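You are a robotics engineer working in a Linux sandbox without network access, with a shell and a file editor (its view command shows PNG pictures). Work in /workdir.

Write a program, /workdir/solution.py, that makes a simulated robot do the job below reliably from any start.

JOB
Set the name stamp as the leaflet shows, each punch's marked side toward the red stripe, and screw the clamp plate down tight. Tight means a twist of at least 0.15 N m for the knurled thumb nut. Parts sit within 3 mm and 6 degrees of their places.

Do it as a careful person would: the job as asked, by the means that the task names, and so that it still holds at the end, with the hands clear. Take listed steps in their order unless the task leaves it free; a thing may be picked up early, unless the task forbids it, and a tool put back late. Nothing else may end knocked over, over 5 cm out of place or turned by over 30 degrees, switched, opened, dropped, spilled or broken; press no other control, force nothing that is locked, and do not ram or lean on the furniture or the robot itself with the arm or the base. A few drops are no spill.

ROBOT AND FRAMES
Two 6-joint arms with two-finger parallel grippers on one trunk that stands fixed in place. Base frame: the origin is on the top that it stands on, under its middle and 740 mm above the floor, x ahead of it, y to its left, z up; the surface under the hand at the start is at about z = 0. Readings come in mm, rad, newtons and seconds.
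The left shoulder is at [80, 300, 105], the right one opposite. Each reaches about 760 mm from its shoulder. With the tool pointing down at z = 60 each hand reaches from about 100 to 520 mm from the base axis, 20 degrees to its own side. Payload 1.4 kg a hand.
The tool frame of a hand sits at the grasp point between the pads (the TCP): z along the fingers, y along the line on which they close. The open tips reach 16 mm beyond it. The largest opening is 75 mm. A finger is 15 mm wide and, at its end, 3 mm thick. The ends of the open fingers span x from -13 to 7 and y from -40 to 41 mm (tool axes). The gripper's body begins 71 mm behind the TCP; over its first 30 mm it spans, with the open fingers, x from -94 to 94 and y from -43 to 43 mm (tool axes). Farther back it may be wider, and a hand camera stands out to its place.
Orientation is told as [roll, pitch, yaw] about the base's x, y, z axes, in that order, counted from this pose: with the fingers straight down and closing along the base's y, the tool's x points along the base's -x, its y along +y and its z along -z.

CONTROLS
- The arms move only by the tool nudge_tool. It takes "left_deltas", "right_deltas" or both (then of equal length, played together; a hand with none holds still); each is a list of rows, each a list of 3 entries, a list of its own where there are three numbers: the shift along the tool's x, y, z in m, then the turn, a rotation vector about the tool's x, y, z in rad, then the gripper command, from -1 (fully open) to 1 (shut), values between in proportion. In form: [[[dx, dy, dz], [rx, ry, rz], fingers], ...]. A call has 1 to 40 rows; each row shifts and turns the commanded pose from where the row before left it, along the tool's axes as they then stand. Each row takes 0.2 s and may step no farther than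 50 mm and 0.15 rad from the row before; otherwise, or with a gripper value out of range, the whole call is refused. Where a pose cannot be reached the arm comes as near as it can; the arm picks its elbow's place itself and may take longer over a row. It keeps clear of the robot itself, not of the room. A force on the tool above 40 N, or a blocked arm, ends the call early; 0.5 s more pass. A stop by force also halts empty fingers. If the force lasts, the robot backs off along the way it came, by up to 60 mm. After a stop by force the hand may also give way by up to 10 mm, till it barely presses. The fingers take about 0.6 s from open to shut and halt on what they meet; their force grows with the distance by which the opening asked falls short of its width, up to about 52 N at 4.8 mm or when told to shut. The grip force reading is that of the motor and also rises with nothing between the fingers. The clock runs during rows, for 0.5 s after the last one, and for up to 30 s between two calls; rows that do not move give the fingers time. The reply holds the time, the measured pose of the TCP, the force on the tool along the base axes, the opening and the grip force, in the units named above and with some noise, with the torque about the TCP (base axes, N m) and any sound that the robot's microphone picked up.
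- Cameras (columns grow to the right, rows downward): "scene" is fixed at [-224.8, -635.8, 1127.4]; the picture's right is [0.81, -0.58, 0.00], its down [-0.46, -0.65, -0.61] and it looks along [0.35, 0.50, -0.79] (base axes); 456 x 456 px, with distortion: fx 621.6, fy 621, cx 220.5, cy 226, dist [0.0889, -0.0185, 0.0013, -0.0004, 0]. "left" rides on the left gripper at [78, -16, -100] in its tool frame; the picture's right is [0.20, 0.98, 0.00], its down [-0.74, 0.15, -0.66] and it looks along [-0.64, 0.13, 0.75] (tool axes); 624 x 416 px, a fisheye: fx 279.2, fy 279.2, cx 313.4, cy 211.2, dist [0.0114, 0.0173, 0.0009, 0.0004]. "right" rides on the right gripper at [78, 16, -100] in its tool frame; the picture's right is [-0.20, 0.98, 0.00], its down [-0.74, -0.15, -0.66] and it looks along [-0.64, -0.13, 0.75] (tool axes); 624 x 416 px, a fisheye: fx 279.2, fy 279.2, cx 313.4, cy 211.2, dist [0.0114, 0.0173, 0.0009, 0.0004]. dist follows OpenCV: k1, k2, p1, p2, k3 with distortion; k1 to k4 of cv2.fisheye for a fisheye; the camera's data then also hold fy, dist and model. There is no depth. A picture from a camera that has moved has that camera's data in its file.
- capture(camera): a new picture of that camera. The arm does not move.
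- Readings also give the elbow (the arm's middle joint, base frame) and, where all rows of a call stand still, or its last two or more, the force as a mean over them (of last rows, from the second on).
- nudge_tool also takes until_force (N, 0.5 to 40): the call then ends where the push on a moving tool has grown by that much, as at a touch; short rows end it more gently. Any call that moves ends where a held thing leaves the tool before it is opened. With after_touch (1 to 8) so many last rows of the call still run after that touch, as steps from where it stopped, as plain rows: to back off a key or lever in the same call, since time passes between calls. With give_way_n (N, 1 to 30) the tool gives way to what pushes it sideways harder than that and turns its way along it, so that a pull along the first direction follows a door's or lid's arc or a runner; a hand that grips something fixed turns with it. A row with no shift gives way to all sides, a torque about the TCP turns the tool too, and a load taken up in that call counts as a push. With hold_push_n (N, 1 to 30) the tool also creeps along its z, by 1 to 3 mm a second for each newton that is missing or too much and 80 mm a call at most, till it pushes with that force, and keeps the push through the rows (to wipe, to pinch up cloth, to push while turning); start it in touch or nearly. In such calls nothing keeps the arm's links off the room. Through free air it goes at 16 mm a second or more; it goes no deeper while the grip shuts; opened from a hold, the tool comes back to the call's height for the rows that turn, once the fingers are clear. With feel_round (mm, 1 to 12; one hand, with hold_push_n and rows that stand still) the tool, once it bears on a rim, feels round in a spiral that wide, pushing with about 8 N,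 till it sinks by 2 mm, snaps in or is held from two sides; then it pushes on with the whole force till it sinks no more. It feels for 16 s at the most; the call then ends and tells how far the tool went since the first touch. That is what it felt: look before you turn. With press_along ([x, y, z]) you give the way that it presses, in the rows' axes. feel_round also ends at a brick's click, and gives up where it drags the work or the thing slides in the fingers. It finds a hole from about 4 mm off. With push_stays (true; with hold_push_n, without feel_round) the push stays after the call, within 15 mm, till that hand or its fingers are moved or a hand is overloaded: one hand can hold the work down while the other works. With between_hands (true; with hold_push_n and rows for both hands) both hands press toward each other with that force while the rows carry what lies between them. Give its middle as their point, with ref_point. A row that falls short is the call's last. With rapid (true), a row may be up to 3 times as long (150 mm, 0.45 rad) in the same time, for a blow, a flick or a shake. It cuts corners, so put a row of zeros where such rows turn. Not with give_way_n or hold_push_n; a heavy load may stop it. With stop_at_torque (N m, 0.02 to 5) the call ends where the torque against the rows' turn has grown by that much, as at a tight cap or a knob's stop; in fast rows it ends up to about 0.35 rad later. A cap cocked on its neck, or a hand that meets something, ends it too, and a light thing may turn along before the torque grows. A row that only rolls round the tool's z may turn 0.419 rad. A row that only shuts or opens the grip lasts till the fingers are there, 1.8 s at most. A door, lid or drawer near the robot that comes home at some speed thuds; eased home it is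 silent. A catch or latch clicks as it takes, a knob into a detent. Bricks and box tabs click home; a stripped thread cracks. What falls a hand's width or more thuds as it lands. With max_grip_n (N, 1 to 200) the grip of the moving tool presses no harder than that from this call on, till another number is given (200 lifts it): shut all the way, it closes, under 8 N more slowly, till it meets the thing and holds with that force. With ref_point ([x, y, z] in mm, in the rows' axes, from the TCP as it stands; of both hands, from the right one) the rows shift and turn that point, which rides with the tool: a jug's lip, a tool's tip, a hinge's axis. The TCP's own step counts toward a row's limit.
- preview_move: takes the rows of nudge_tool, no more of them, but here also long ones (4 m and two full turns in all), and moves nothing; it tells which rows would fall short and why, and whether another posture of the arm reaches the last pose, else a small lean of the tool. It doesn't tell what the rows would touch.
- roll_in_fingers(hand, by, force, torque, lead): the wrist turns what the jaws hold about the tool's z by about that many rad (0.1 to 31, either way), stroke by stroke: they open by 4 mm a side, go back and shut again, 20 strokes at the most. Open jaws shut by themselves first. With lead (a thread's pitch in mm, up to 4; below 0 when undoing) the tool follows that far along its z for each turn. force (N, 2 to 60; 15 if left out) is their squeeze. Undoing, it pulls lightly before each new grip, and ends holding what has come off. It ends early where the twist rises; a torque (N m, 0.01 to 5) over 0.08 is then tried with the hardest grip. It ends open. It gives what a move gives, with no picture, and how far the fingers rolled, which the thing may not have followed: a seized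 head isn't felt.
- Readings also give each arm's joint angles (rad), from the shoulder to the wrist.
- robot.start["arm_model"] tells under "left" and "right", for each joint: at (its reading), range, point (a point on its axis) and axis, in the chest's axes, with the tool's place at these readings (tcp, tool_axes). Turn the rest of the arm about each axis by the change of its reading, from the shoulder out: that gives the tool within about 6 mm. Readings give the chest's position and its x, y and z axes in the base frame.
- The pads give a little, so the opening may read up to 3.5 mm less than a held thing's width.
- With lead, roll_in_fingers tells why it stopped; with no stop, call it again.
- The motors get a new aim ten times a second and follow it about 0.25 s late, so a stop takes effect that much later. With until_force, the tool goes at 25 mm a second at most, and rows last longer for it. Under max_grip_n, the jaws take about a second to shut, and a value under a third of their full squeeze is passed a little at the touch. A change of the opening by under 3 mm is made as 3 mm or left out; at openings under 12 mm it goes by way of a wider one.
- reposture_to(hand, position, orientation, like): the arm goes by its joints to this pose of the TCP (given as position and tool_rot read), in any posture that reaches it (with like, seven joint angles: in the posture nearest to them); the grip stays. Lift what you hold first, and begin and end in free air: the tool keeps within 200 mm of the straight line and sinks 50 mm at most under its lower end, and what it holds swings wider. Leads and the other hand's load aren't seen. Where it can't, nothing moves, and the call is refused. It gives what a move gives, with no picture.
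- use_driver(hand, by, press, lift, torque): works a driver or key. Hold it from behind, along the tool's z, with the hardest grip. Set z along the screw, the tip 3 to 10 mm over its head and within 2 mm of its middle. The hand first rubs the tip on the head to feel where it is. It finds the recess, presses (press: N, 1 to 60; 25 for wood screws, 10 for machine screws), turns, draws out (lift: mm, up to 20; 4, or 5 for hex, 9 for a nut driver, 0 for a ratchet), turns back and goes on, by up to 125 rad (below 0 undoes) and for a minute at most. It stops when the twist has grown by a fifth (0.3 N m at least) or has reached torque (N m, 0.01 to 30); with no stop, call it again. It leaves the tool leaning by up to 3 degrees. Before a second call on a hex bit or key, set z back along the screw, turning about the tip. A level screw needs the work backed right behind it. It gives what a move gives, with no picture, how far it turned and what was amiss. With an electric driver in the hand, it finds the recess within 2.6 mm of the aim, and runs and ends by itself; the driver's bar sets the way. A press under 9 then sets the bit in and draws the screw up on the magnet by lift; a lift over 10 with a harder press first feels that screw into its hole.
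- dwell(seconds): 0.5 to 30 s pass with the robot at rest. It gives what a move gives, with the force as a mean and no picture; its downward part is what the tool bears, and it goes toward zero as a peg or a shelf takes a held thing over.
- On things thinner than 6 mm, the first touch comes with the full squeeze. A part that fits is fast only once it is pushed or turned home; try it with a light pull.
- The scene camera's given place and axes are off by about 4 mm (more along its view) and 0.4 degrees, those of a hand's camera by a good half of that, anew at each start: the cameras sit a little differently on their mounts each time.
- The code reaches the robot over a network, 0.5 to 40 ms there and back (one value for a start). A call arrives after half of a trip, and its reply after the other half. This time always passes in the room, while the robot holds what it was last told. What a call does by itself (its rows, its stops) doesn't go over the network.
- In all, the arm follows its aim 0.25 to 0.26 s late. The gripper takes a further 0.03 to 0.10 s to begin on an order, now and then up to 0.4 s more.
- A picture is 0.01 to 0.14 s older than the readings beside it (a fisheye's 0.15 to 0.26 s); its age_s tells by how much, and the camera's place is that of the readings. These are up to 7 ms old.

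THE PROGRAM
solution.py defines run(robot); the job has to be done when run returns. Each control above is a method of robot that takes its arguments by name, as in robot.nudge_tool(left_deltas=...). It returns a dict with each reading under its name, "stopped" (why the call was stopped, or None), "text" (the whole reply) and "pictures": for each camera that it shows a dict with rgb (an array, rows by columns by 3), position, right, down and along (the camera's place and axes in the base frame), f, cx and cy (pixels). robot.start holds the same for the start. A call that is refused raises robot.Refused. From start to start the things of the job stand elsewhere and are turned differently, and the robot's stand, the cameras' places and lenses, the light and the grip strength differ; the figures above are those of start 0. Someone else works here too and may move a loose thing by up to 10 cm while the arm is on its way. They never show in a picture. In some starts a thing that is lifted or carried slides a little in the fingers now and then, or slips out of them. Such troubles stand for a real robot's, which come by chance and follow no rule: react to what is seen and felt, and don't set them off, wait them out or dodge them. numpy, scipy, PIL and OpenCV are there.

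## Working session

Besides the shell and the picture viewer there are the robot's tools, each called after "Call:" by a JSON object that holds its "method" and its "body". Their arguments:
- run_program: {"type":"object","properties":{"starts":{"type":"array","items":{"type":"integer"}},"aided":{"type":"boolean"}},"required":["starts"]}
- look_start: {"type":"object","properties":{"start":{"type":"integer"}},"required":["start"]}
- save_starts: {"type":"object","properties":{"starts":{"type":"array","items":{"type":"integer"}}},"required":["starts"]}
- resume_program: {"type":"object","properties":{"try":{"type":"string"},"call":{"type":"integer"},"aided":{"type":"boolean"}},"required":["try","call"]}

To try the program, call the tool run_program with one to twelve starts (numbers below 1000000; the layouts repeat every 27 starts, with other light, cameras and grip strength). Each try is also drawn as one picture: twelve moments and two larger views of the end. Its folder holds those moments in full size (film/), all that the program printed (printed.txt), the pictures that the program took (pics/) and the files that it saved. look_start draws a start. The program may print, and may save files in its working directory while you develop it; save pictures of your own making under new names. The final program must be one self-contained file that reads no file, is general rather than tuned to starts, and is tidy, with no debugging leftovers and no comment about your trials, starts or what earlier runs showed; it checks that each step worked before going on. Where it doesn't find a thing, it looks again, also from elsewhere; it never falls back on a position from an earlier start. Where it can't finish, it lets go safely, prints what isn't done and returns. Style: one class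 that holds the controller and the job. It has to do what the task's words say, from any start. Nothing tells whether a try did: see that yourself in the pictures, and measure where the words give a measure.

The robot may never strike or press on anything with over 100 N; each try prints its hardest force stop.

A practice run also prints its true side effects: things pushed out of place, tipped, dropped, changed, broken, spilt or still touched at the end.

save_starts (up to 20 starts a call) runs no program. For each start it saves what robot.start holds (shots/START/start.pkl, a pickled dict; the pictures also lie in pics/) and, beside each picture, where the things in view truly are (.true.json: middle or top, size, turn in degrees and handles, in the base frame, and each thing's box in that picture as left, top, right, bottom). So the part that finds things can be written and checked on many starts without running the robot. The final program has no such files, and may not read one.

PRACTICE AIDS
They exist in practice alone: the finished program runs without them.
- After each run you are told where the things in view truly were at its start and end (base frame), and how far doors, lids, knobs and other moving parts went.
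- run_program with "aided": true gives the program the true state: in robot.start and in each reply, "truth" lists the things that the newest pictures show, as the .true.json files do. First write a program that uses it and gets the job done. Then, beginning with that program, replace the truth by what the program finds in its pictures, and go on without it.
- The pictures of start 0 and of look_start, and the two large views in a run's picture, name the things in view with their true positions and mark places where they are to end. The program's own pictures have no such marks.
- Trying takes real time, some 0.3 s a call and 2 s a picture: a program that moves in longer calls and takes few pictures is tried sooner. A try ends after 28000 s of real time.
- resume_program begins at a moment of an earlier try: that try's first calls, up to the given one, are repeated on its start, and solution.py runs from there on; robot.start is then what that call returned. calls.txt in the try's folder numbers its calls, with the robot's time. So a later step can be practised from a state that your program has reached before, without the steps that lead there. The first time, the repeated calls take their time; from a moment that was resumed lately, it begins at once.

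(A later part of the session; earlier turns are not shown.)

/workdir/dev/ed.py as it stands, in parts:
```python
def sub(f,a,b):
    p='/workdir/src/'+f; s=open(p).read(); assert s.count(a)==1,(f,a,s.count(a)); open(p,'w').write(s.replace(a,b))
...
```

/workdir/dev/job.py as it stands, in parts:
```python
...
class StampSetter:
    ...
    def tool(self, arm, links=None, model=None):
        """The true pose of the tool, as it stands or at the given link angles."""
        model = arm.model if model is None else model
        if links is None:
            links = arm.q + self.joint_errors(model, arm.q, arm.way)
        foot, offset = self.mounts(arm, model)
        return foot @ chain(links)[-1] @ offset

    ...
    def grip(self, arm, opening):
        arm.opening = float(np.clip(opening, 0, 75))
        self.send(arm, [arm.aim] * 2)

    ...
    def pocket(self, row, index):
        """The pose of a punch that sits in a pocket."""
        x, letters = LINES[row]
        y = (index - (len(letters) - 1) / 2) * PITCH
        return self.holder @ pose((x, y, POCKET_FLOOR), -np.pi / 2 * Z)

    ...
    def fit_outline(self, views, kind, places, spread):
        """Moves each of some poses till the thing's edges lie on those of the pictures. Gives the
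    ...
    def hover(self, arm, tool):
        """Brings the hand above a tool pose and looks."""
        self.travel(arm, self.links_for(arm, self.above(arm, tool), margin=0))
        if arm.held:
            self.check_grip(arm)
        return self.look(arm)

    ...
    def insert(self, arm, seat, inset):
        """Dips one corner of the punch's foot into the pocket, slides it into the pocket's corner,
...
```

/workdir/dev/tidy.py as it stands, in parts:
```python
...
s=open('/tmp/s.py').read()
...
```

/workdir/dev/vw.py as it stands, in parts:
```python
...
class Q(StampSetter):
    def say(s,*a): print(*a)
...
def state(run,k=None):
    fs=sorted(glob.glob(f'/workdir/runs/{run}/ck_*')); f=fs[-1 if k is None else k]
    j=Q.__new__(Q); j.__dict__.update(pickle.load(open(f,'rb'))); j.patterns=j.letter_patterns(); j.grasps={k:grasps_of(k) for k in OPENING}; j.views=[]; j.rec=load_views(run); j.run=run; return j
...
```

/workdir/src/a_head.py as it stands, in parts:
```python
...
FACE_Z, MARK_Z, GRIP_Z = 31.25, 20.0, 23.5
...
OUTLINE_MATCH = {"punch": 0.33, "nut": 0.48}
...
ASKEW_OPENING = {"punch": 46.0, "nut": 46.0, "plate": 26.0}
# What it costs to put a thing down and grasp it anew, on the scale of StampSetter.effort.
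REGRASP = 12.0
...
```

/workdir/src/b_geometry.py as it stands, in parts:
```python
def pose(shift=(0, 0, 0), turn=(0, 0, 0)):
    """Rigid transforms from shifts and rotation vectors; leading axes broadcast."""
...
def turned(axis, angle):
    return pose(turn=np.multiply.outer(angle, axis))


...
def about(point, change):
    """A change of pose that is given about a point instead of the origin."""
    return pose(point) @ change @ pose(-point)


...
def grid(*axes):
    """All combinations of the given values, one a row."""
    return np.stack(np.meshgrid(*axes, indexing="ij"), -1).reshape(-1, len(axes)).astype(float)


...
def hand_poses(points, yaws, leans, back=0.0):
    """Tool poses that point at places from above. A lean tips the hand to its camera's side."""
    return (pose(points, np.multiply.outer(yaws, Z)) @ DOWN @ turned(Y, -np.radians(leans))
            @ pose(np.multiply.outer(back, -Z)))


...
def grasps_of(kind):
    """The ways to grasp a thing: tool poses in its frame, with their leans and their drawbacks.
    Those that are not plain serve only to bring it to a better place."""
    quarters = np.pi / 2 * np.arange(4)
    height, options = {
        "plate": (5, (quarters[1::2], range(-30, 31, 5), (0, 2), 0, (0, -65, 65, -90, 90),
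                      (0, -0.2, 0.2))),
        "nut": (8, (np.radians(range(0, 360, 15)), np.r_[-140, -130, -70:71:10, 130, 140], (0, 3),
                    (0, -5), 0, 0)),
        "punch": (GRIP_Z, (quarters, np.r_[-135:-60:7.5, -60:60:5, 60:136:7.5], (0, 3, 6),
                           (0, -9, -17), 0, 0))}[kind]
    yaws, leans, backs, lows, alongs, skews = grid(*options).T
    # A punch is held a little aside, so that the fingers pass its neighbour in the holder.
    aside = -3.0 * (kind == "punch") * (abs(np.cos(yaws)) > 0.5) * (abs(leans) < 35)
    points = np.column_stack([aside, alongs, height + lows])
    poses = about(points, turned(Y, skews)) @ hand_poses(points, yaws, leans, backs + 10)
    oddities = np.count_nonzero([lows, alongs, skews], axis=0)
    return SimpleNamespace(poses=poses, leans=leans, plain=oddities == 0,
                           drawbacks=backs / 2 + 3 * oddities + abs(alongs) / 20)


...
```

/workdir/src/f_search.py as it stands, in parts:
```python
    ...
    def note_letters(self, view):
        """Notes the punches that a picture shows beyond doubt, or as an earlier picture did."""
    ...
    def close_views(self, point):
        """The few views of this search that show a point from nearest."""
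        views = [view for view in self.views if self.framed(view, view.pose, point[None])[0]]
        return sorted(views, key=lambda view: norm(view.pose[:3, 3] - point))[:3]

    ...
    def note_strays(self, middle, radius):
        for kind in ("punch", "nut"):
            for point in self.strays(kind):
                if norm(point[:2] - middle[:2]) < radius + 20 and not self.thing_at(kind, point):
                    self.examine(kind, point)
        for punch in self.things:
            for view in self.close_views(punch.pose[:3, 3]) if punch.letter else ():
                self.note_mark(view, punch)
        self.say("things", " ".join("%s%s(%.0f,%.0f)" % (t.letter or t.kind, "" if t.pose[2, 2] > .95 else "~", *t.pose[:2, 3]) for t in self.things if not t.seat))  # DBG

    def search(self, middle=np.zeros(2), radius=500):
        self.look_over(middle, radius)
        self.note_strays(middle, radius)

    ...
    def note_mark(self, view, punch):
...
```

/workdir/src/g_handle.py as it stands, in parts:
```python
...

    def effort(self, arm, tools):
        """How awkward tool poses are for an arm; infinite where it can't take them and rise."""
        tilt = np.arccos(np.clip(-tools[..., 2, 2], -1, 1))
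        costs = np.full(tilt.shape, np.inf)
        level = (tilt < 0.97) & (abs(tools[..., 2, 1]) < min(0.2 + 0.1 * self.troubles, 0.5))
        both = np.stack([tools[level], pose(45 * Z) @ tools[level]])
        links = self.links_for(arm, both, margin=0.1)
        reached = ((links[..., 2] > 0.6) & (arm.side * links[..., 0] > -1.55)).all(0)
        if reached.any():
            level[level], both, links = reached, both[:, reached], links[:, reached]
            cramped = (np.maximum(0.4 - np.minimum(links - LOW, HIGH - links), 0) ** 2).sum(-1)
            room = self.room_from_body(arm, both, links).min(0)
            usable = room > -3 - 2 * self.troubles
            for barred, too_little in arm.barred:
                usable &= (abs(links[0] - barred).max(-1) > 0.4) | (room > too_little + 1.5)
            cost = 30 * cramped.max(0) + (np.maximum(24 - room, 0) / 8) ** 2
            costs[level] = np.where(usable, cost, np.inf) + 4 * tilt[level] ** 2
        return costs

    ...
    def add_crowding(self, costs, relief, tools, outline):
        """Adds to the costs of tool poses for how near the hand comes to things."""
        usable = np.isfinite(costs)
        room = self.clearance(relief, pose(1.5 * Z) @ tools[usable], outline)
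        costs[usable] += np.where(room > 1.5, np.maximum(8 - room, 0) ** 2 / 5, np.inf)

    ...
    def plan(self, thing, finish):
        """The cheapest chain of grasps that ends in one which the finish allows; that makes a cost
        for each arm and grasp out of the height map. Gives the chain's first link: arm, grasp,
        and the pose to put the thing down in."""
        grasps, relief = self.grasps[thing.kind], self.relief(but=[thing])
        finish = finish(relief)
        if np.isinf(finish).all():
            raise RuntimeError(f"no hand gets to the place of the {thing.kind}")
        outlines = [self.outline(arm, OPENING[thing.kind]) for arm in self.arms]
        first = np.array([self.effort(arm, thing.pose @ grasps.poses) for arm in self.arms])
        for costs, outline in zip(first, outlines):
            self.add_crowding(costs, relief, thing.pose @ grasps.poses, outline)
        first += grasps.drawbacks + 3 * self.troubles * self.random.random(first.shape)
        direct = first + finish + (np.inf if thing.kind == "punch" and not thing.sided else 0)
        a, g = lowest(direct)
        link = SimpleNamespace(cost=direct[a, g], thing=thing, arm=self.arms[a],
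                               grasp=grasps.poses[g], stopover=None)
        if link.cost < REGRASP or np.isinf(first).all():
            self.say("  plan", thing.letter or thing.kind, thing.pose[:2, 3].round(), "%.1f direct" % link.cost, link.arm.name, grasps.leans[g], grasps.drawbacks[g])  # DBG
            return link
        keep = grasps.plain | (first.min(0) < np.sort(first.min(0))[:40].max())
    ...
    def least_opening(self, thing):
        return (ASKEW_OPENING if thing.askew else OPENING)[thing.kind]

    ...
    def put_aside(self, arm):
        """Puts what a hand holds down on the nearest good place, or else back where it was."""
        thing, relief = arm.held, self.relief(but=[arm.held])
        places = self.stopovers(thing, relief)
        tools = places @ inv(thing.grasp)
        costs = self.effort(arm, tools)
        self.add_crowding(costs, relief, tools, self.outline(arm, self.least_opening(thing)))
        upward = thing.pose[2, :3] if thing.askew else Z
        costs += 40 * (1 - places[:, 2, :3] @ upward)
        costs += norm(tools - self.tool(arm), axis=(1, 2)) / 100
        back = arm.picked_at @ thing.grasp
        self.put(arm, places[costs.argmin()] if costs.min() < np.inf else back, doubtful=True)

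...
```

```bash
cd /workdir && cp -r src src_031 && cat dev/sc_r.py build.sh && python3 - <<'EOF'
import sys; sys.path.insert(0,'dev')
from ed import *
sub('b_geometry.py','''        "plate": (5, (quarters[1::2], range(-30, 31, 5), (0, 2), 0, (0, -65, 65, -90, 90),
                      (0, -0.2, 0.2))),
        "nut": (8, (np.radians(range(0, 360, 15)), np.r_[-140, -130, -70:71:10, 130, 140], (0, 3),
                    (0, -5), 0, 0)),
        "punch": (GRIP_Z, (quarters, np.r_[-135:-60:7.5, -60:60:5, 60:136:7.5], (0, 3, 6),
                           (0, -9, -17), 0, 0))}[kind]
    yaws, leans, backs, lows, alongs, skews = grid(*options).T
''','''        "plate": (5, (quarters[1::2], range(-30, 31, 5), (0, 2, 3), 0, (0, -65, 65, -90, 90))),
        "nut": (8, (np.radians(range(0, 360, 15)), np.r_[-140, -130, -70:71:10, 130, 140], (0, 3),
                    (0, -5), 0)),
        "punch": (GRIP_Z, (quarters, np.r_[-135:-60:7.5, -60:60:5, 60:136:7.5], (0, 3, 6),
                           (0, -9, -17), 0))}[kind]
    yaws, leans, backs, lows, alongs = grid(*options).T
''')
sub('b_geometry.py','''    points = np.column_stack([aside, alongs, height + lows])
    poses = about(points, turned(Y, skews)) @ hand_poses(points, yaws, leans, backs + 10)
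    oddities = np.count_nonzero([lows, alongs, skews], axis=0)
''','''    poses = hand_poses(np.column_stack([aside, alongs, height + lows]), yaws, leans, backs + 10)
    oddities = np.count_nonzero([lows, alongs], axis=0)
''')
sub('a_head.py','''# What it costs to put''','''# The sine of the angle by which the line between the fingers may slant at first.
SLANT = {"punch": 0.2, "nut": 0.2, "plate": 0.7}
# What it costs to put''')
sub('g_handle.py','''    def effort(self, arm, tools):''','''    def effort(self, arm, tools, kind="punch"):''')
sub('g_handle.py','''abs(tools[..., 2, 1]) < min(0.2 + 0.1 * self.troubles, 0.5))''','''abs(tools[..., 2, 1]) < SLANT[kind] + 0.1 * min(self.troubles, 3))''')
sub('g_handle.py','''        first = np.array([self.effort(arm, thing.pose @ grasps.poses) for arm in self.arms])
        for costs, outline in zip(first, outlines):
            self.add_crowding(costs, relief, thing.pose @ grasps.poses, outline)
''','''        tools = thing.pose @ grasps.poses
        first = np.array([self.effort(arm, tools, thing.kind) for arm in self.arms])
        for costs, outline in zip(first, outlines):
            self.add_crowding(costs, relief, tools, outline)
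''')
sub('g_handle.py','''        costs = self.effort(arm, tools)
        self.add_crowding(costs, relief, tools, self.outline(arm, self.least_opening(thing)))''','''        costs = self.effort(arm, tools, thing.kind)
        self.add_crowding(costs, relief, tools, self.outline(arm, self.least_opening(thing)))''')
sub('f_search.py','''        for punch in self.things:
            for view in self.close_views(punch.pose[:3, 3]) if punch.letter else ():
                self.note_mark(view, punch)
''','''        for punch in self.things:
            if punch.letter and not punch.seat:
                self.note_stance(self.close_views(punch.pose[:3, 3]), punch)
''')
sub('f_search.py','''    def search(self, middle''','''    def note_stance(self, views, punch):
        """Notes a punch's marked side. Or that it leans on something, although its letter can be
        read from above; it then counts as a stray thing that is to be stood up."""
        if self.surveyed and len(views) > 1:
            starts = np.tile(punch.pose, (16, 1, 1))
            upright = self.fit_outline(views, "punch", starts, (2, 2, 0, 0, 0, 0.05))[1][0]
            if upright < OUTLINE_MATCH["punch"]:
                tilts = pose(turn=np.radians(grid(range(-40, 41, 20), range(-40, 41, 20), 0)))
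                starts = punch.pose @ about(FACE_Z * Z, tilts) @ pose([[0 * Z], [-6 * Z]])
                places, matches = self.fit_outline(views, "punch", starts.reshape(-1, 4, 4),
                                                   (2, 2, 2, 0.15, 0.15, 0.1))
                self.say("  stance", punch.letter, punch.pose[:3, 3], "%.2f %.2f" % (upright, matches[0]), places[0][:3, 3], places[0][:3, 2])  # DBG
                if matches[0] > max(upright + 0.13, OUTLINE_MATCH["punch"]):
                    punch.pose, punch.letter, punch.match, punch.sided = places[0], None, 1, False
                    return
        for view in views:
            self.note_mark(view, punch)

    def search(self, middle''')
EOF
sh build.sh && cat > dev/t_a.py <<'EOF'
import sys; sys.path.insert(0,'dev')
from vw import *
import glob
fs=sorted(glob.glob('/workdir/runs/031_start114/ck_*'))
k=[i for i,f in enumerate(fs) if f.endswith('_519.pkl')][0]
for lo,hi in ((503,515),(520,527),(528,561),(566,573),(574,609),(621,656),(668,703),(715,750)):
    j=state('031_start114',k); j.reads=[]
    j.views=[view(j,n) for n in j.rec if lo<=n<=hi]
    for v in j.views: j.note_letters(v)
    t=time.time()
    for p in j.things:
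        if p.letter and not p.seat: j.note_stance(j.close_views(p.pose[:3,3]),p)
    print(lo,hi,[(p.letter,p.pose[:3,3].round().tolist()) for p in j.things if p.kind=='punch' and not p.seat],time.time()-t)
EOF
python3 dev/t_a.py
```

```text
RESUME, LIMIT = "/workdir/runs/027_start101/ck_15_467.pkl", 1300
# usage: sh build.sh [dev [SCENARIO_FILE] | final]
cd /workdir; cat src/[a-z]_*.py > dev/job.py
if [ "$1" = dev ]; then cat dev/job.py dev/harness.py $2 > solution.py; fi
if [ "$1" = final ]; then grep -v '# DBG$' dev/job.py | cat -s > /tmp/s.py; python3 dev/tidy.py; fi
python3 -m py_compile dev/job.py solution.py
  stance A [ 3.88 -7.77 27.5 ] 0.15 0.36 [17.14  1.14 28.11] [-0.38 -0.26  0.88]
503 515 [('S', [-9.0, 204.0, 9.0]), ('K', [-19.0, -276.0, 9.0]), ('L', [-19.0, -228.0, 9.0]), ('E', [-19.0, -180.0, 9.0]), ('S', [133.0, 74.0, 9.0]), (None, [17.0, 1.0, 28.0])] 1.6949541568756104
520 527 [('S', [-9.0, 204.0, 9.0]), ('K', [-19.0, -276.0, 9.0]), ('L', [-19.0, -228.0, 9.0]), ('E', [-19.0, -180.0, 9.0]), ('S', [133.0, 74.0, 9.0])] 0.0021288394927978516
  stance A [ 5.4 -7.9 27.5] 0.14 0.38 [16.58  1.64 26.24] [-0.38 -0.26  0.89]
528 561 [('S', [-9.0, 204.0, 9.0]), ('K', [-19.0, -276.0, 9.0]), ('L', [-19.0, -228.0, 9.0]), ('E', [-19.0, -180.0, 9.0]), ('S', [133.0, 74.0, 9.0]), (None, [17.0, 2.0, 26.0])] 1.5360567569732666
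566 573 [('S', [-9.0, 204.0, 9.0]), ('K', [-19.0, -276.0, 9.0]), ('L', [-19.0, -228.0, 9.0]), ('E', [-19.0, -180.0, 9.0]), ('S', [133.0, 74.0, 9.0])] 0.001039266586303711
  stance A [ 5.46 -7.87 27.5 ] 0.18 0.43 [16.54  0.98 28.54] [-0.34 -0.23  0.91]
574 609 [('S', [-9.0, 204.0, 9.0]), ('K', [-19.0, -276.0, 9.0]), ('L', [-19.0, -228.0, 9.0]), ('E', [-19.0, -180.0, 9.0]), ('S', [133.0, 74.0, 9.0]), (None, [17.0, 1.0, 29.0])] 1.329435110092163
  stance A [ 5.4  -7.93 27.5 ] 0.19 0.40 [16.76  0.76 29.58] [-0.37 -0.23  0.9 ]
621 656 [('S', [-9.0, 204.0, 9.0]), ('K', [-19.0, -276.0, 9.0]), ('L', [-20.0, -228.0, 9.0]), ('E', [-19.0, -180.0, 9.0]), ('S', [133.0, 74.0, 9.0]), (None, [17.0, 1.0, 30.0])] 1.3450124263763428
  stance A [ 5.42 -7.85 27.5 ] 0.16 0.41 [16.43  1.15 27.2 ] [-0.35 -0.25  0.9 ]
668 703 [('S', [-9.0, 204.0, 9.0]), ('K', [-19.0, -276.0, 9.0]), ('L', [-19.0, -228.0, 9.0]), ('E', [-19.0, -180.0, 9.0]), ('S', [133.0, 74.0, 9.0]), (None, [16.0, 1.0, 27.0])] 1.7370703220367432
  stance A [ 5.46 -7.94 27.5 ] 0.18 0.43 [16.46  1.07 27.24] [-0.35 -0.26  0.9 ]
715 750 [('S', [-9.0, 204.0, 9.0]), ('K', [-19.0, -276.0, 9.0]), ('L', [-20.0, -228.0, 9.0]), ('E', [-19.0, -180.0, 9.0]), ('S', [133.0, 74.0, 9.0]), (None, [16.0, 1.0, 27.0])] 1.335137128829956
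```

```bash
cd /workdir && cat dev/sc1.py; ls runs/031_start110/ck_* | tail -12; ls runs/031_start125/ck_* | tail -9; ls runs/031_start111/ck_* | tail -8; grep -n "^ *\(554\|595\|502\|649\) " runs/031_start1{10,25,14,11}/calls.txt | cut -c1-150
```

```text
class Sabotage(Dev):
    """odd seeds: drops punches over holder and plate; even seeds: drops the plate"""
    done = ()

    def drop(s, arm, xy):
        tool = s.tool(arm)
        goal = pose(np.r_[xy - arm.held.pose[:2, 3], 0]) @ tool
        s.hover(arm, goal)
        s.say("SABOTAGE", arm.held.kind, arm.held.letter, arm.held.pose[:3, 3])
        s.grip(arm, 75 if arm.held.kind == "plate" else 40)
        raise RuntimeError("sabotage")

    @property
    def rng(s):
        return np.random.default_rng(int(abs(s.robot.start["left_position"][0]) * 10) + s.count)

    @property
    def plates(s):
        return int(os.getcwd().split("start")[-1].split("/")[0]) % 2 == 0 if "start" in os.getcwd() else int(abs(s.robot.start["left_position"][0]) * 10) % 2 == 0

    def insert(s, arm, seat, inset):
        if seat[1] >= 2 and seat not in s.done:
            s.done += (seat,)
            r = s.rng
            s.drop(arm, np.array([r.choice([30, -85]) + r.uniform(-22, 22), -arm.side * r.uniform(-100, 20)]))
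        return super().insert(arm, seat, inset)

    def check_lines(s):
        pass

    def fetch(s, kind, letter, finish):
        arm = super().fetch(kind, letter, finish)
        if kind == "plate" and len(s.done) < 4:
            s.done += (0,)
            r = s.rng
            s.drop(arm, np.array([r.uniform(-120, 10), r.uniform(-50, 50)]))
        if kind == "nut" and len(s.done) < 6:
            s.done += (0,)
            r = s.rng
            s.drop(arm, np.array([r.uniform(15, 45), arm.side * r.uniform(0, 110)]))
        return arm

    def open_steps(s):
        steps = super().open_steps()
        if s.plates:
            return [t for t in steps if not t[0].startswith("punch") and "right" not in t[0]]
        return [t for t in steps if "survey" in t[0] or "line 1" in t[0]]


Scenario, LIMIT = Sabotage, 1100
runs/031_start110/ck_12_401.pkl
runs/031_start110/ck_13_423.pkl
runs/031_start110/ck_14_461.pkl
runs/031_start110/ck_15_477.pkl
runs/031_start110/ck_16_554.pkl
runs/031_start110/ck_17_782.pkl
runs/031_start110/ck_18_817.pkl
runs/031_start110/ck_19_840.pkl
runs/031_start110/ck_20_855.pkl
runs/031_start110/ck_21_874.pkl
runs/031_start110/ck_22_886.pkl
runs/031_start110/ck_23_955.pkl
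runs/031_start125/ck_19_514.pkl
runs/031_start125/ck_20_595.pkl
runs/031_start125/ck_21_621.pkl
runs/031_start125/ck_22_647.pkl
runs/031_start125/ck_23_680.pkl
runs/031_start125/ck_24_705.pkl
runs/031_start125/ck_25_725.pkl
runs/031_start125/ck_26_747.pkl
runs/031_start125/ck_27_767.pkl
runs/031_start111/ck_20_649.pkl
runs/031_start111/ck_21_690.pkl
runs/031_start111/ck_22_722.pkl
runs/031_start111/ck_23_758.pkl
runs/031_start111/ck_24_775.pkl
runs/031_start111/ck_25_797.pkl
runs/031_start111/ck_26_828.pkl
runs/031_start111/ck_27_843.pkl
runs/031_start110/calls.txt:502:502 943.4 s nudge_tool
runs/031_start110/calls.txt:554:554 1020.4 s nudge_tool
runs/031_start110/calls.txt:595:595 1088.2 s nudge_tool
runs/031_start110/calls.txt:649:649 1175.4 s capture
runs/031_start125/calls.txt:502:502 899.8 s capture
runs/031_start125/calls.txt:554:554 988.4 s nudge_tool
runs/031_start125/calls.txt:595:595 1064.4 s nudge_tool
runs/031_start125/calls.txt:649:649 1148.4 s capture
runs/031_start114/calls.txt:502:502 941.3 s nudge_tool
runs/031_start114/calls.txt:554:554 1032.6 s capture
runs/031_start114/calls.txt:595:595 1114.3 s nudge_tool
runs/031_start114/calls.txt:649:649 1212.9 s capture
runs/031_start111/calls.txt:502:502 878.5 s nudge_tool
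runs/031_start111/calls.txt:554:554 967.2 s capture
runs/031_start111/calls.txt:595:595 1043.2 s capture
runs/031_start111/calls.txt:649:649 1138.0 s nudge_tool
```

```bash
cd /workdir && cat > dev/sc_r.py <<'EOF'


CKS = {1020: "031_start110/ck_16_554", 1064: "031_start125/ck_20_595", 941: "031_start114/ck_14_502", 1138: "031_start111/ck_20_649"}
_run = run


def run(robot):
    global RESUME, LIMIT
    t = min(CKS, key=lambda t: abs(t - robot.start["clock"]))
    RESUME, LIMIT = "/workdir/runs/%s.pkl" % CKS[t], t + 330
    _run(robot)
EOF
sh build.sh dev dev/sc_r.py
```

```text
(no output)
```

Call:
{"method": "resume_program", "body": {"try": "031_start125", "call": 595, "aided": true}}

```text
start 125: the program ran to its end; ended at 1396 s after 185 calls; force stops 0; side effects: none; picture: runs/032_start125/film.png
truly, at the start (base frame, mm): letter punch middle [218.0, -415.0, 25.0], turned -34.0 degrees; letter punch middle [395.0, 89.0, 25.0], turned -147.0 degrees; letter punch middle [154.0, -55.0, 25.0], turned 23.0 degrees; letter punch middle [279.0, 103.0, 25.0], turned 2.0 degrees; letter punch middle [149.0, -311.0, 25.0], turned 69.0 degrees; letter punch middle [396.0, 49.0, 25.0], turned 64.0 degrees; letter punch middle [385.0, -303.0, 25.0], turned -122.0 degrees; letter punch middle [431.0, 246.0, 25.0], turned -51.0 degrees; letter punch middle [446.0, -243.0, 25.0], turned 80.0 degrees; letter punch middle [152.0, 213.0, 25.0], turned 65.0 degrees; letter punch middle [446.0, -91.0, 25.0], turned -31.0 degrees; letter punch middle [189.0, -361.0, 25.0], turned -51.0 degrees; letter punch middle [389.0, -189.0, 25.0], turned 124.0 degrees; clamp plate middle [210.0, -50.0, 22.0], turned -90.0 degrees; knurled thumb nut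 middle [459.0, 97.0, 12.0], turned 63.0 degrees; knurled thumb nut middle [371.0, -246.0, 14.0], turned 3.0 degrees
truly, at the end (base frame, mm): letter punch middle [340.0, -116.0, 31.0], turned -90.0 degrees; letter punch middle [340.0, -97.0, 31.0], turned -90.0 degrees; letter punch middle [340.0, -78.0, 31.0], turned -90.0 degrees; letter punch middle [340.0, -59.0, 31.0], turned -90.0 degrees; letter punch middle [310.0, -50.0, 31.0], turned -90.0 degrees; letter punch middle [310.0, -31.0, 31.0], turned -90.0 degrees; letter punch middle [340.0, -2.0, 31.0], turned -90.0 degrees; letter punch middle [340.0, 16.0, 31.0], turned -90.0 degrees; letter punch middle [310.0, -88.0, 31.0], turned -90.0 degrees; letter punch middle [310.0, -69.0, 31.0], turned -90.0 degrees; letter punch middle [340.0, -41.0, 31.0], turned -90.0 degrees; letter punch middle [310.0, -12.0, 31.0], turned -90.0 degrees; letter punch middle [340.0, -21.0, 31.0], turned -90.0 degrees; clamp plate middle [326.0, -50.0, 30.0], turned -90.0 degrees; knurled thumb nut middle [460.0, 98.0, 12.0], turned 61.0 degrees; knurled thumb nut middle [325.0, 62.0, 38.0], turned 94.0 degrees
cut by the harness
```

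```bash
cd /workdir; grep -v "measure letter" runs/032_start125/log.txt | cut -c1-200 | head -60
```

```text
595 0 == the clamp plate real 892 cpu 1 MB 101
621 1102   find plate 3 [-215.  -229.    19.4    0.     0.     0. ] [-192.29 -225.75    8.15  -41.03  -37.73 -163.55] [0.06 0.03 0.15 0.16 0.03 0.05 0.05 0.03 0.02 0.03 0.04 0.06 0.03 0.03 0.03 0.03 0
621 1102   find plate 3 [-1.47 -6.34 51.07 -0.9   0.39 -0.31] [  2.26  -7.2   33.69   0.25 -34.16  -0.21] [0.4  0.4  0.32 0.34 0.41 0.41 0.98 0.46 0.43 0.4  0.44 0.86 0.98 0.46 0.31 0.27 0.45 0.86 0.9
621 1102   plan plate [ 2. -7.] 4.7 direct left 0.0 1.5
624 1116    measure plate [ 0.12  0.88 -0.    0.   -0.    0.19] 0.95
629 1123    at grasp [-0.58 -0.14 -0.24  0.14  0.05  0.16]
630 1125    holds 55.5 [-0.84 -0.57 -0.13  0.13 -0.14  0.04]
634 1131    plate in hand [-0.32  0.67 -0.08 -0.23  0.03  0.06] 0.90 at [-116.29   26.97   18.93    0.88    0.86   -0.04]
636 1135    put [-0.68 -2.42  0.16]
661 1183   find plate 3 [-83.   23.   19.4   0.    0.    0. ] [-84.91  22.97  19.47   0.03  -0.42   0.32] [0.98 0.98 0.3  0.31 0.84 0.84 0.98 0.98 0.3  0.3  0.84 0.84 0.98 0.98 0.29 0.27 0.84 0.84 0.1
663 1186   plan plate [-85.  23.] 1.7 direct right 20.0 0.0
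667 1201    measure plate [-0.18  0.96  0.    0.    0.   -0.03] 0.96
669 1205    at grasp [ 0.69  0.22  0.7  -0.07  0.14  0.05]
670 1206    holds 55.5 [ 0.5  -0.1   0.7   0.16  0.16  0.05]
672 1208    plate in hand [-0.13 -0.14  0.43  0.31 -0.03  0.38] 0.85 at [-116.98   19.72   25.11   -0.89    0.18    0.65]
674 1210    plate in hand [-0.01 -0.06  0.1   0.   -0.04  0.  ] 0.87 at [-2.81 -4.66 26.94 -1.06  0.72 -0.43]
682 1224    plate in hand [-0.15 -0.1   0.35 -0.    0.17 -0.08] 0.77 at [-0.02  0.55  6.48 -0.06  0.74  0.25]
684 1225    plate in hand [-0.37 -0.55  0.92 -0.39  0.28 -0.3 ] 0.65 at [-0.22 -0.02  6.22 -0.05  0.29 -0.06]
687 1228    laid [-0.21 -0.21  3.89 -0.64  3.58 -0.36] 0.60
687 1228 == the left nut real 1059 cpu 18 MB 293
687 1228   plan nut [  76. -196.] 9.9 direct right 10.0 0.0
690 1231    measure outline nut None [ 0.74 -0.12  0.    0.    0.    0.  ] 0.78
697 1240    at grasp [-0.37 -0.8  -0.05  0.05  0.06  0.07]
698 1241    holds 24.5 [ 0.06 -0.97 -0.3   0.14  0.05 -0.04]
708 1256    over stud [ 0.51  0.34 47.15]
709 1258    on stud [ 0.42 -1.19 41.4 ]
710 1265    turned [ 1.21 -0.16 40.33]
711 1267    pulled [ 1.13  0.19 40.65] 24.5
723 1286    regrip 40.3 [ 1.17  0.35 38.96]
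725 1290    stroke 4.08 [-0.87  1.64 38.15] [-0.34, -0.23, 0.09] 25.0
728 1295    regrip 39.5 [-0.21 -0.87 41.32]
730 1301    stroke 4.08 [-0.49  0.7  39.62] [-0.28, -0.18, 0.08] 24.0
733 1306    regrip 38.7 [ 0.09  0.27 38.35]
735 1312    stroke 4.08 [-0.22  0.51 37.24] [-0.34, -0.21, 0.13] 25.0
738 1317    regrip 37.9 [ 0.15  0.49 37.54]
740 1323    stroke 4.08 [-0.4   0.7  36.23] [-0.26, -0.19, 0.1] 24.8
744 1328    regrip 37.1 [ 1.22  0.13 36.83]
746 1334    stroke 4.08 [-0.76  0.98 35.75] [-0.35, -0.23, 0.09] 24.5
749 1339    regrip 36.2 [-0.71 -0.22 37.05]
751 1344    stroke 4.08 [ 0.06  0.2  35.53] [-0.32, -0.23, 0.1] 25.0
754 1349    regrip 35.4 [-0.27  0.39 35.65]
756 1355    stroke 4.08 [-0.4   0.58 34.12] [-0.35, -0.15, 0.12] 25.0
759 1359    regrip 34.6 [ 0.19 -1.25 35.07]
761 1364    stroke 4.08 [-0.47  0.46 33.84] [-0.32, -0.13, 0.09] 24.5
764 1369    regrip 33.8 [-0.18  0.83 33.89]
766 1375   !! stopped in row 14 (left hand): the torque grew by the amount asked; the commanded pose is now the measured one
766 1375     stopped in row 14 (left hand): the torque grew by the amount asked; the commanded pose is now the measured one
766 1375    stroke 3.76 [-1.97  1.26 33.22] [0.41, 0.13, -0.36] 24.8
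770 1380    regrip 33.5 [-0.41 -0.32 33.87]
772 1383    twist 0.8 [0.06, 0.18, 0.34]
773 1384    twist 0.9 [0.0, -0.07, 0.54]
773 1384    stroke 0.96 [-0.46 -1.44 34.37] [0.0, -0.07, 0.54] 24.0
774 1386 == the right nut real 1334 cpu 20 MB 293
```

Call:
{"method": "resume_program", "body": {"try": "031_start110", "call": 554, "aided": true}}

```text
start 110: the program ran to its end; ended at 1352 s after 182 calls; force stops 0; side effects: none; picture: runs/033_start110/film.png
truly, at the start (base frame, mm): letter punch middle [204.0, -73.0, 25.0], turned 13.0 degrees; letter punch middle [314.0, 264.0, 25.0], turned -55.0 degrees; letter punch middle [158.0, 193.0, 8.0], turned 92.0 degrees; letter punch middle [494.0, 241.0, 25.0], turned 166.0 degrees; letter punch middle [227.0, -270.0, 25.0], turned 56.0 degrees; letter punch middle [460.0, -23.0, 25.0], turned -34.0 degrees; letter punch middle [371.0, -288.0, 25.0], turned 97.0 degrees; letter punch middle [420.0, 375.0, 25.0], turned 105.0 degrees; letter punch middle [437.0, 87.0, 25.0], turned -53.0 degrees; letter punch middle [210.0, 344.0, 25.0], turned -158.0 degrees; letter punch middle [316.0, 56.0, 25.0], turned 135.0 degrees; letter punch middle [254.0, -316.0, 25.0], turned 120.0 degrees; letter punch middle [472.0, 152.0, 25.0], turned -139.0 degrees; clamp plate middle [260.0, 50.0, 22.0], turned -90.0 degrees; knurled thumb nut middle [419.0, 222.0, 14.0], turned 158.0 degrees; knurled thumb nut middle [464.0, -95.0, 14.0], turned -18.0 degrees
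truly, at the end (base frame, mm): letter punch middle [390.0, -16.0, 31.0], turned -90.0 degrees; letter punch middle [390.0, 3.0, 31.0], turned -90.0 degrees; letter punch middle [390.0, 22.0, 31.0], turned -90.0 degrees; letter punch middle [390.0, 41.0, 31.0], turned -89.0 degrees; letter punch middle [360.0, 50.0, 31.0], turned -90.0 degrees; letter punch middle [390.0, 79.0, 31.0], turned -90.0 degrees; letter punch middle [390.0, 98.0, 31.0], turned -91.0 degrees; letter punch middle [390.0, 60.0, 31.0], turned -90.0 degrees; letter punch middle [360.0, 12.0, 31.0], turned -90.0 degrees; letter punch middle [360.0, 31.0, 31.0], turned -90.0 degrees; letter punch middle [390.0, 117.0, 31.0], turned -90.0 degrees; letter punch middle [360.0, 69.0, 31.0], turned -90.0 degrees; letter punch middle [360.0, 88.0, 31.0], turned -90.0 degrees; clamp plate middle [375.0, 51.0, 30.0], turned -90.0 degrees; knurled thumb nut middle [376.0, 162.0, 38.0], turned 151.0 degrees; knurled thumb nut middle [375.0, -62.0, 45.0], turned 142.0 degrees
cut by the harness
```

Call:
{"method": "resume_program", "body": {"try": "031_start114", "call": 502, "aided": true}}

```text
start 114: the program ran to its end; ended at 1274 s after 178 calls; force stops 0; side effects: none; picture: runs/034_start114/film.png
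truly, at the start (base frame, mm): letter punch middle [151.0, -203.0, 8.0], turned 153.0 degrees; letter punch middle [429.0, 216.0, 25.0], turned 21.0 degrees; letter punch middle [283.0, 214.0, 25.0], turned 89.0 degrees; letter punch middle [453.0, -43.0, 25.0], turned 25.0 degrees; letter punch middle [146.0, -33.0, 8.0], turned -92.0 degrees; letter punch middle [336.0, 254.0, 25.0], turned 114.0 degrees; letter punch middle [418.0, -236.0, 25.0], turned 52.0 degrees; letter punch middle [378.0, 372.0, 25.0], turned -58.0 degrees; letter punch middle [501.0, -137.0, 25.0], turned -169.0 degrees; letter punch middle [279.0, 456.0, 8.0], turned 16.0 degrees; letter punch middle [440.0, 65.0, 25.0], turned 50.0 degrees; letter punch middle [168.0, 39.0, 16.0], turned -95.0 degrees; letter punch middle [478.0, 124.0, 25.0], turned 101.0 degrees; clamp plate middle [260.0, 50.0, 22.0], turned -90.0 degrees; knurled thumb nut middle [392.0, 285.0, 14.0], turned -75.0 degrees; knurled thumb nut middle [454.0, -83.0, 14.0], turned -11.0 degrees
truly, at the end (base frame, mm): letter punch middle [390.0, -16.0, 31.0], turned -90.0 degrees; letter punch middle [390.0, 3.0, 31.0], turned -89.0 degrees; letter punch middle [390.0, 22.0, 31.0], turned -90.0 degrees; letter punch middle [360.0, 31.0, 31.0], turned -90.0 degrees; letter punch middle [390.0, 117.0, 31.0], turned -90.0 degrees; letter punch middle [360.0, 69.0, 31.0], turned -90.0 degrees; letter punch middle [390.0, 97.0, 31.0], turned -90.0 degrees; letter punch middle [390.0, 60.0, 31.0], turned -90.0 degrees; letter punch middle [360.0, 12.0, 31.0], turned -91.0 degrees; letter punch middle [390.0, 41.0, 31.0], turned -89.0 degrees; letter punch middle [360.0, 50.0, 31.0], turned -90.0 degrees; letter punch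 middle [390.0, 79.0, 31.0], turned -90.0 degrees; letter punch middle [360.0, 88.0, 31.0], turned -90.0 degrees; clamp plate middle [303.0, 43.0, 20.0], turned -89.0 degrees; knurled thumb nut middle [392.0, 285.0, 14.0], turned -75.0 degrees; knurled thumb nut middle [454.0, -83.0, 14.0], turned -11.0 degrees
Trouble with the clamp plate: stopped in row 5 (left hand): the held thing left the tool; the commanded pose is now the measured one.
cut by the harness
```

```bash
cd /workdir; grep -v "measure letter" runs/033_start110/log.txt | cut -c1-200 | head -32; echo; grep -v "measure letter" runs/034_start114/log.txt | cut -c1-200 | head -24;  grep -v "measure letter" runs/034_start114/log.txt | cut -c1-200 | tail -14; grep -n "left the tool" -B3 runs/031_start108/calls.txt | head
```

```text
554 0 == the clamp plate real 721 cpu 1 MB 101
580 1064   find plate 3 [-20.   11.   19.4   0.    0.    0. ] [-20.39  11.7   20.27   0.12 -21.73   0.13] [0.99 0.99 0.7  0.6  0.84 0.84 0.99 0.99 0.64 0.55 0.84 0.84 0.99 0.98 0.64 0.52 0.84 0.84 0.3
584 1071   plan plate [-20.  12.] inf direct left -30.0 0.0
584 1071   rescue plate [-21.5   11.69  23.05] 11.5 left 270.1354826069975 5.0 0.0 21.839796632168603
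587 1077    measure plate [-0.23 -0.27 -0.   -0.    0.   -0.28] 0.95
589 1081    at grasp [ 0.09  0.55 -1.54 -0.14  0.08  0.01]
590 1082    holds 16.1 [ 0.1   0.26 -1.44 -0.16  0.09 -0.1 ]
593 1087    plate in hand [ 0.33 -0.58 -0.16 -0.5   0.04  0.38] 0.91 at [-111.57   20.92   28.8    -0.94   -0.73   -0.41]
595 1091    put [0.8  0.05 0.72]
620 1128   find plate 3 [-86.   26.   19.4   0.    0.    0. ] [-84.42  24.83  19.56  -0.08   0.58  -0.04] [0.99 0.99 0.99 0.84 0.84 0.84 0.99 0.99 0.99 0.84 0.84 0.84 0.99 0.99 0.99 0.84 0.84 0.84 0.3
620 1128   plan plate [-84.  25.] 1.4 direct left 20.0 0.0
623 1133    measure plate [ 0.04  0.    0.   -0.   -0.   -0.11] 0.96
625 1138    at grasp [-0.26  0.57 -0.5   0.06  0.05  0.1 ]
626 1139    holds 55.1 [-0.23  0.67 -0.41  0.06  0.05  0.1 ]
628 1141    plate in hand [ 0.73 -0.09 -0.63 -0.14 -0.19  0.47] 0.82 at [-113.83   27.06   24.44    0.78    0.51    0.01]
630 1143    plate in hand [-0.04  0.13  0.18  0.01 -0.17  0.02] 0.94 at [-1.22  1.82 23.62  0.67  0.7   0.19]
638 1156    plate in hand [-0.06  0.08  0.13 -0.12  0.06  0.01] 0.81 at [-0.61  0.34  6.7   0.17  0.57 -0.04]
640 1158    plate in hand [-0.53  0.75  1.1   0.44  0.17  0.25] 0.59 at [-1.08  1.47  1.88  0.4   0.25  0.12]
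643 1161    laid [-0.43 -0.22  3.33  1.33  2.45  0.53] 0.63
643 1161 == the left nut real 858 cpu 16 MB 312
643 1161   plan nut [ 74. 172.] 4.3 direct left 0.0 0.0
643 1161   plan nut [ 119. -145.] 20.3 right 0.0 1.5 -> [-116.    0.] [0. 0. 1.] 1 107
646 1173    measure outline nut None [-1.05 -0.22  0.    0.    0.    0.  ] 0.8
648 1177    at grasp [ 0.04 -0.62 -1.38  0.4  -0.06  0.01]
649 1179    holds 24.2 [ 0.24 -0.44 -1.1   0.29 -0.02 -0.1 ]
653 1184    over stud [ 0.4   0.32 44.74]
654 1186    on stud [-0.69  0.13 42.22]
655 1193    turned [ 0.31 -0.21 41.05]
656 1195    pulled [ 0.49 -0.31 41.33] 24.2
664 1210    regrip 40.3 [ 0.17 -0.09 40.03]
666 1215    stroke 4.12 [ 0.04  0.23 38.91] [-0.3, -0.25, 0.07] 24.2
668 1219    regrip 39.5 [-0.66  0.38 40.89]

502 0 == punch 3 of line 2 real 696 cpu 1 MB 101
515 964 strays punch []
515 964 strays nut []
515 964   stance A [ 3.89 -7.64 27.5 ] 0.15 0.37 [16.79  1.37 30.33] [-0.39 -0.25  0.89]
515 964 things S(-9,204) K(-19,-276) L(-19,-228) E(-19,-180) S(133,74) nut(47,235) nut(109,-133) punch~(17,1)
515 964   plan punch [17.  1.] 24.0 right -20.0 3.0 -> [ -92. -232.] [0. 0. 1.] 1 1
517 970    measure outline punch None [-0.26 -1.07  0.36 -0.38  0.5   1.21] 0.42
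522 977    at grasp [-0.37  1.19 -1.97 -0.31 -0.11 -0.06]
523 978    holds 14.1 [ 0.06  0.97 -1.22 -0.31 -0.04 -0.27]
528 990    put [-0.2   0.06  2.76]
532 996 strays punch []
532 996 strays nut []
532 996 things S(-9,204) K(-19,-276) L(-19,-228) E(-19,-180) S(133,74) nut(47,235) nut(109,-133) A(53,-175)
532 996   plan A [  53. -175.] 17.3 right -15.0 0.0 -> [ -92. -172.] [0. 0. 1.] 1 1
538 1003    at grasp [-0.42 -0.11 -0.17  0.09  0.   -0.08]
539 1004    holds 14.1 [-0.38 -0.18 -0.06  0.2   0.   -0.08]
544 1019    put [-1.59 -0.86 -0.47]
546 1023   plan A [ -94. -173.] 5.5 direct right 30.0 0.0
551 1031    at grasp [ 0.17 -0.62  0.15  0.27  0.05 -0.08]
552 1032    holds 11.1 [ 0.04 -0.38  0.34  0.27  0.05  0.02]
557 1042    over [3.48 2.88 1.6 ] [  9.74 -12.19   0.15]
558 1043    dipped [ 3.44  3.43 -1.3 ] [  9.95 -12.09   0.07]
559 1045    cornered [-0.69 -1.41 -2.54] [  9.81 -11.71   0.02]
560 1048    upright [-0.33 -1.53 -6.65] [-0.02 -0.31  0.25]
632 1171    dipped [ 2.66  3.39 -1.37] [ 10.04 -11.86  -0.1 ]
633 1173    cornered [ 0.13 -0.22 -2.92] [  9.8  -11.89  -0.25]
634 1176    upright [ 0.43 -0.47 -6.52] [ 0.1  -0.43  0.02]
635 1177    down [  0.81  -0.56 -12.14] [-0.23  0.04  0.25]
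637 1181 == the clamp plate real 946 cpu 17 MB 251
641 1187   plan plate [-85.   0.] 0.6 direct left 15.0 0.0
645 1202    measure plate [-0.   -0.02  0.    0.    0.   -0.02] 0.96
647 1206    at grasp [-0.88  0.02 -0.6  -0.28 -0.16  0.16]
648 1208    holds 55.5 [-1.04  0.22 -0.47 -0.28 -0.21  0.16]
650 1210    plate in hand [ 0.13  0.09  0.34 -0.21 -0.09  0.1 ] 0.87 at [-116.96    1.71   22.51    0.68    0.86   -0.11]
652 1214   !! stopped in row 5 (left hand): the held thing left the tool; the commanded pose is now the measured one
652 1214 TROUBLE the clamp plate stopped in row 5 (left hand): the held thing left the tool; the commanded pose is now the measured one
652 1214 == the clamp plate real 967 cpu 20 MB 251
679 1267   find plate 3 [-41.    -7.    19.4    0.     0.     1.99] [-42.56  -7.64  18.02   0.22  15.42   1.43] [0.97 0.99 0.99 0.84 0.84 0.83 0.5  0.99 0.99 0.84 0.84 0.47 0.42 0.99 0.99 0.84 0.84 0.
```

```bash
cd /workdir && cat > dev/sc5.py <<'EOF'


class Sabotage(Dev):
    """drops punches close over the holder, among those that are seated"""
    done = ()

    def insert(s, arm, seat, inset):
        if seat in ((0, 2), (0, 5), (1, 0), (1, 2), (1, 4)) and seat not in s.done:
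            s.done += (seat,)
            r = np.random.default_rng(int(abs(s.robot.start["left_position"][0]) * 10) + s.count)
            xy = s.pocket(*seat)[:2, 3] + r.uniform(-1, 1, 2) * r.choice([6, 15, 25])
            s.hover(arm, pose(np.r_[xy - arm.held.pose[:2, 3], 0]) @ s.tool(arm))
            s.say("SABOTAGE", arm.held.kind, arm.held.letter, arm.held.pose[:3, 3])
            s.grip(arm, 40)
            s.troubles = 0
            raise RuntimeError("sabotage")
        return super().insert(arm, seat, inset)

    def open_steps(s):
        return [t for t in super().open_steps() if "nut" not in t[0]]


Scenario, LIMIT = Sabotage, 2300
EOF
sh build.sh dev dev/sc5.py
```

```text
(no output)
```

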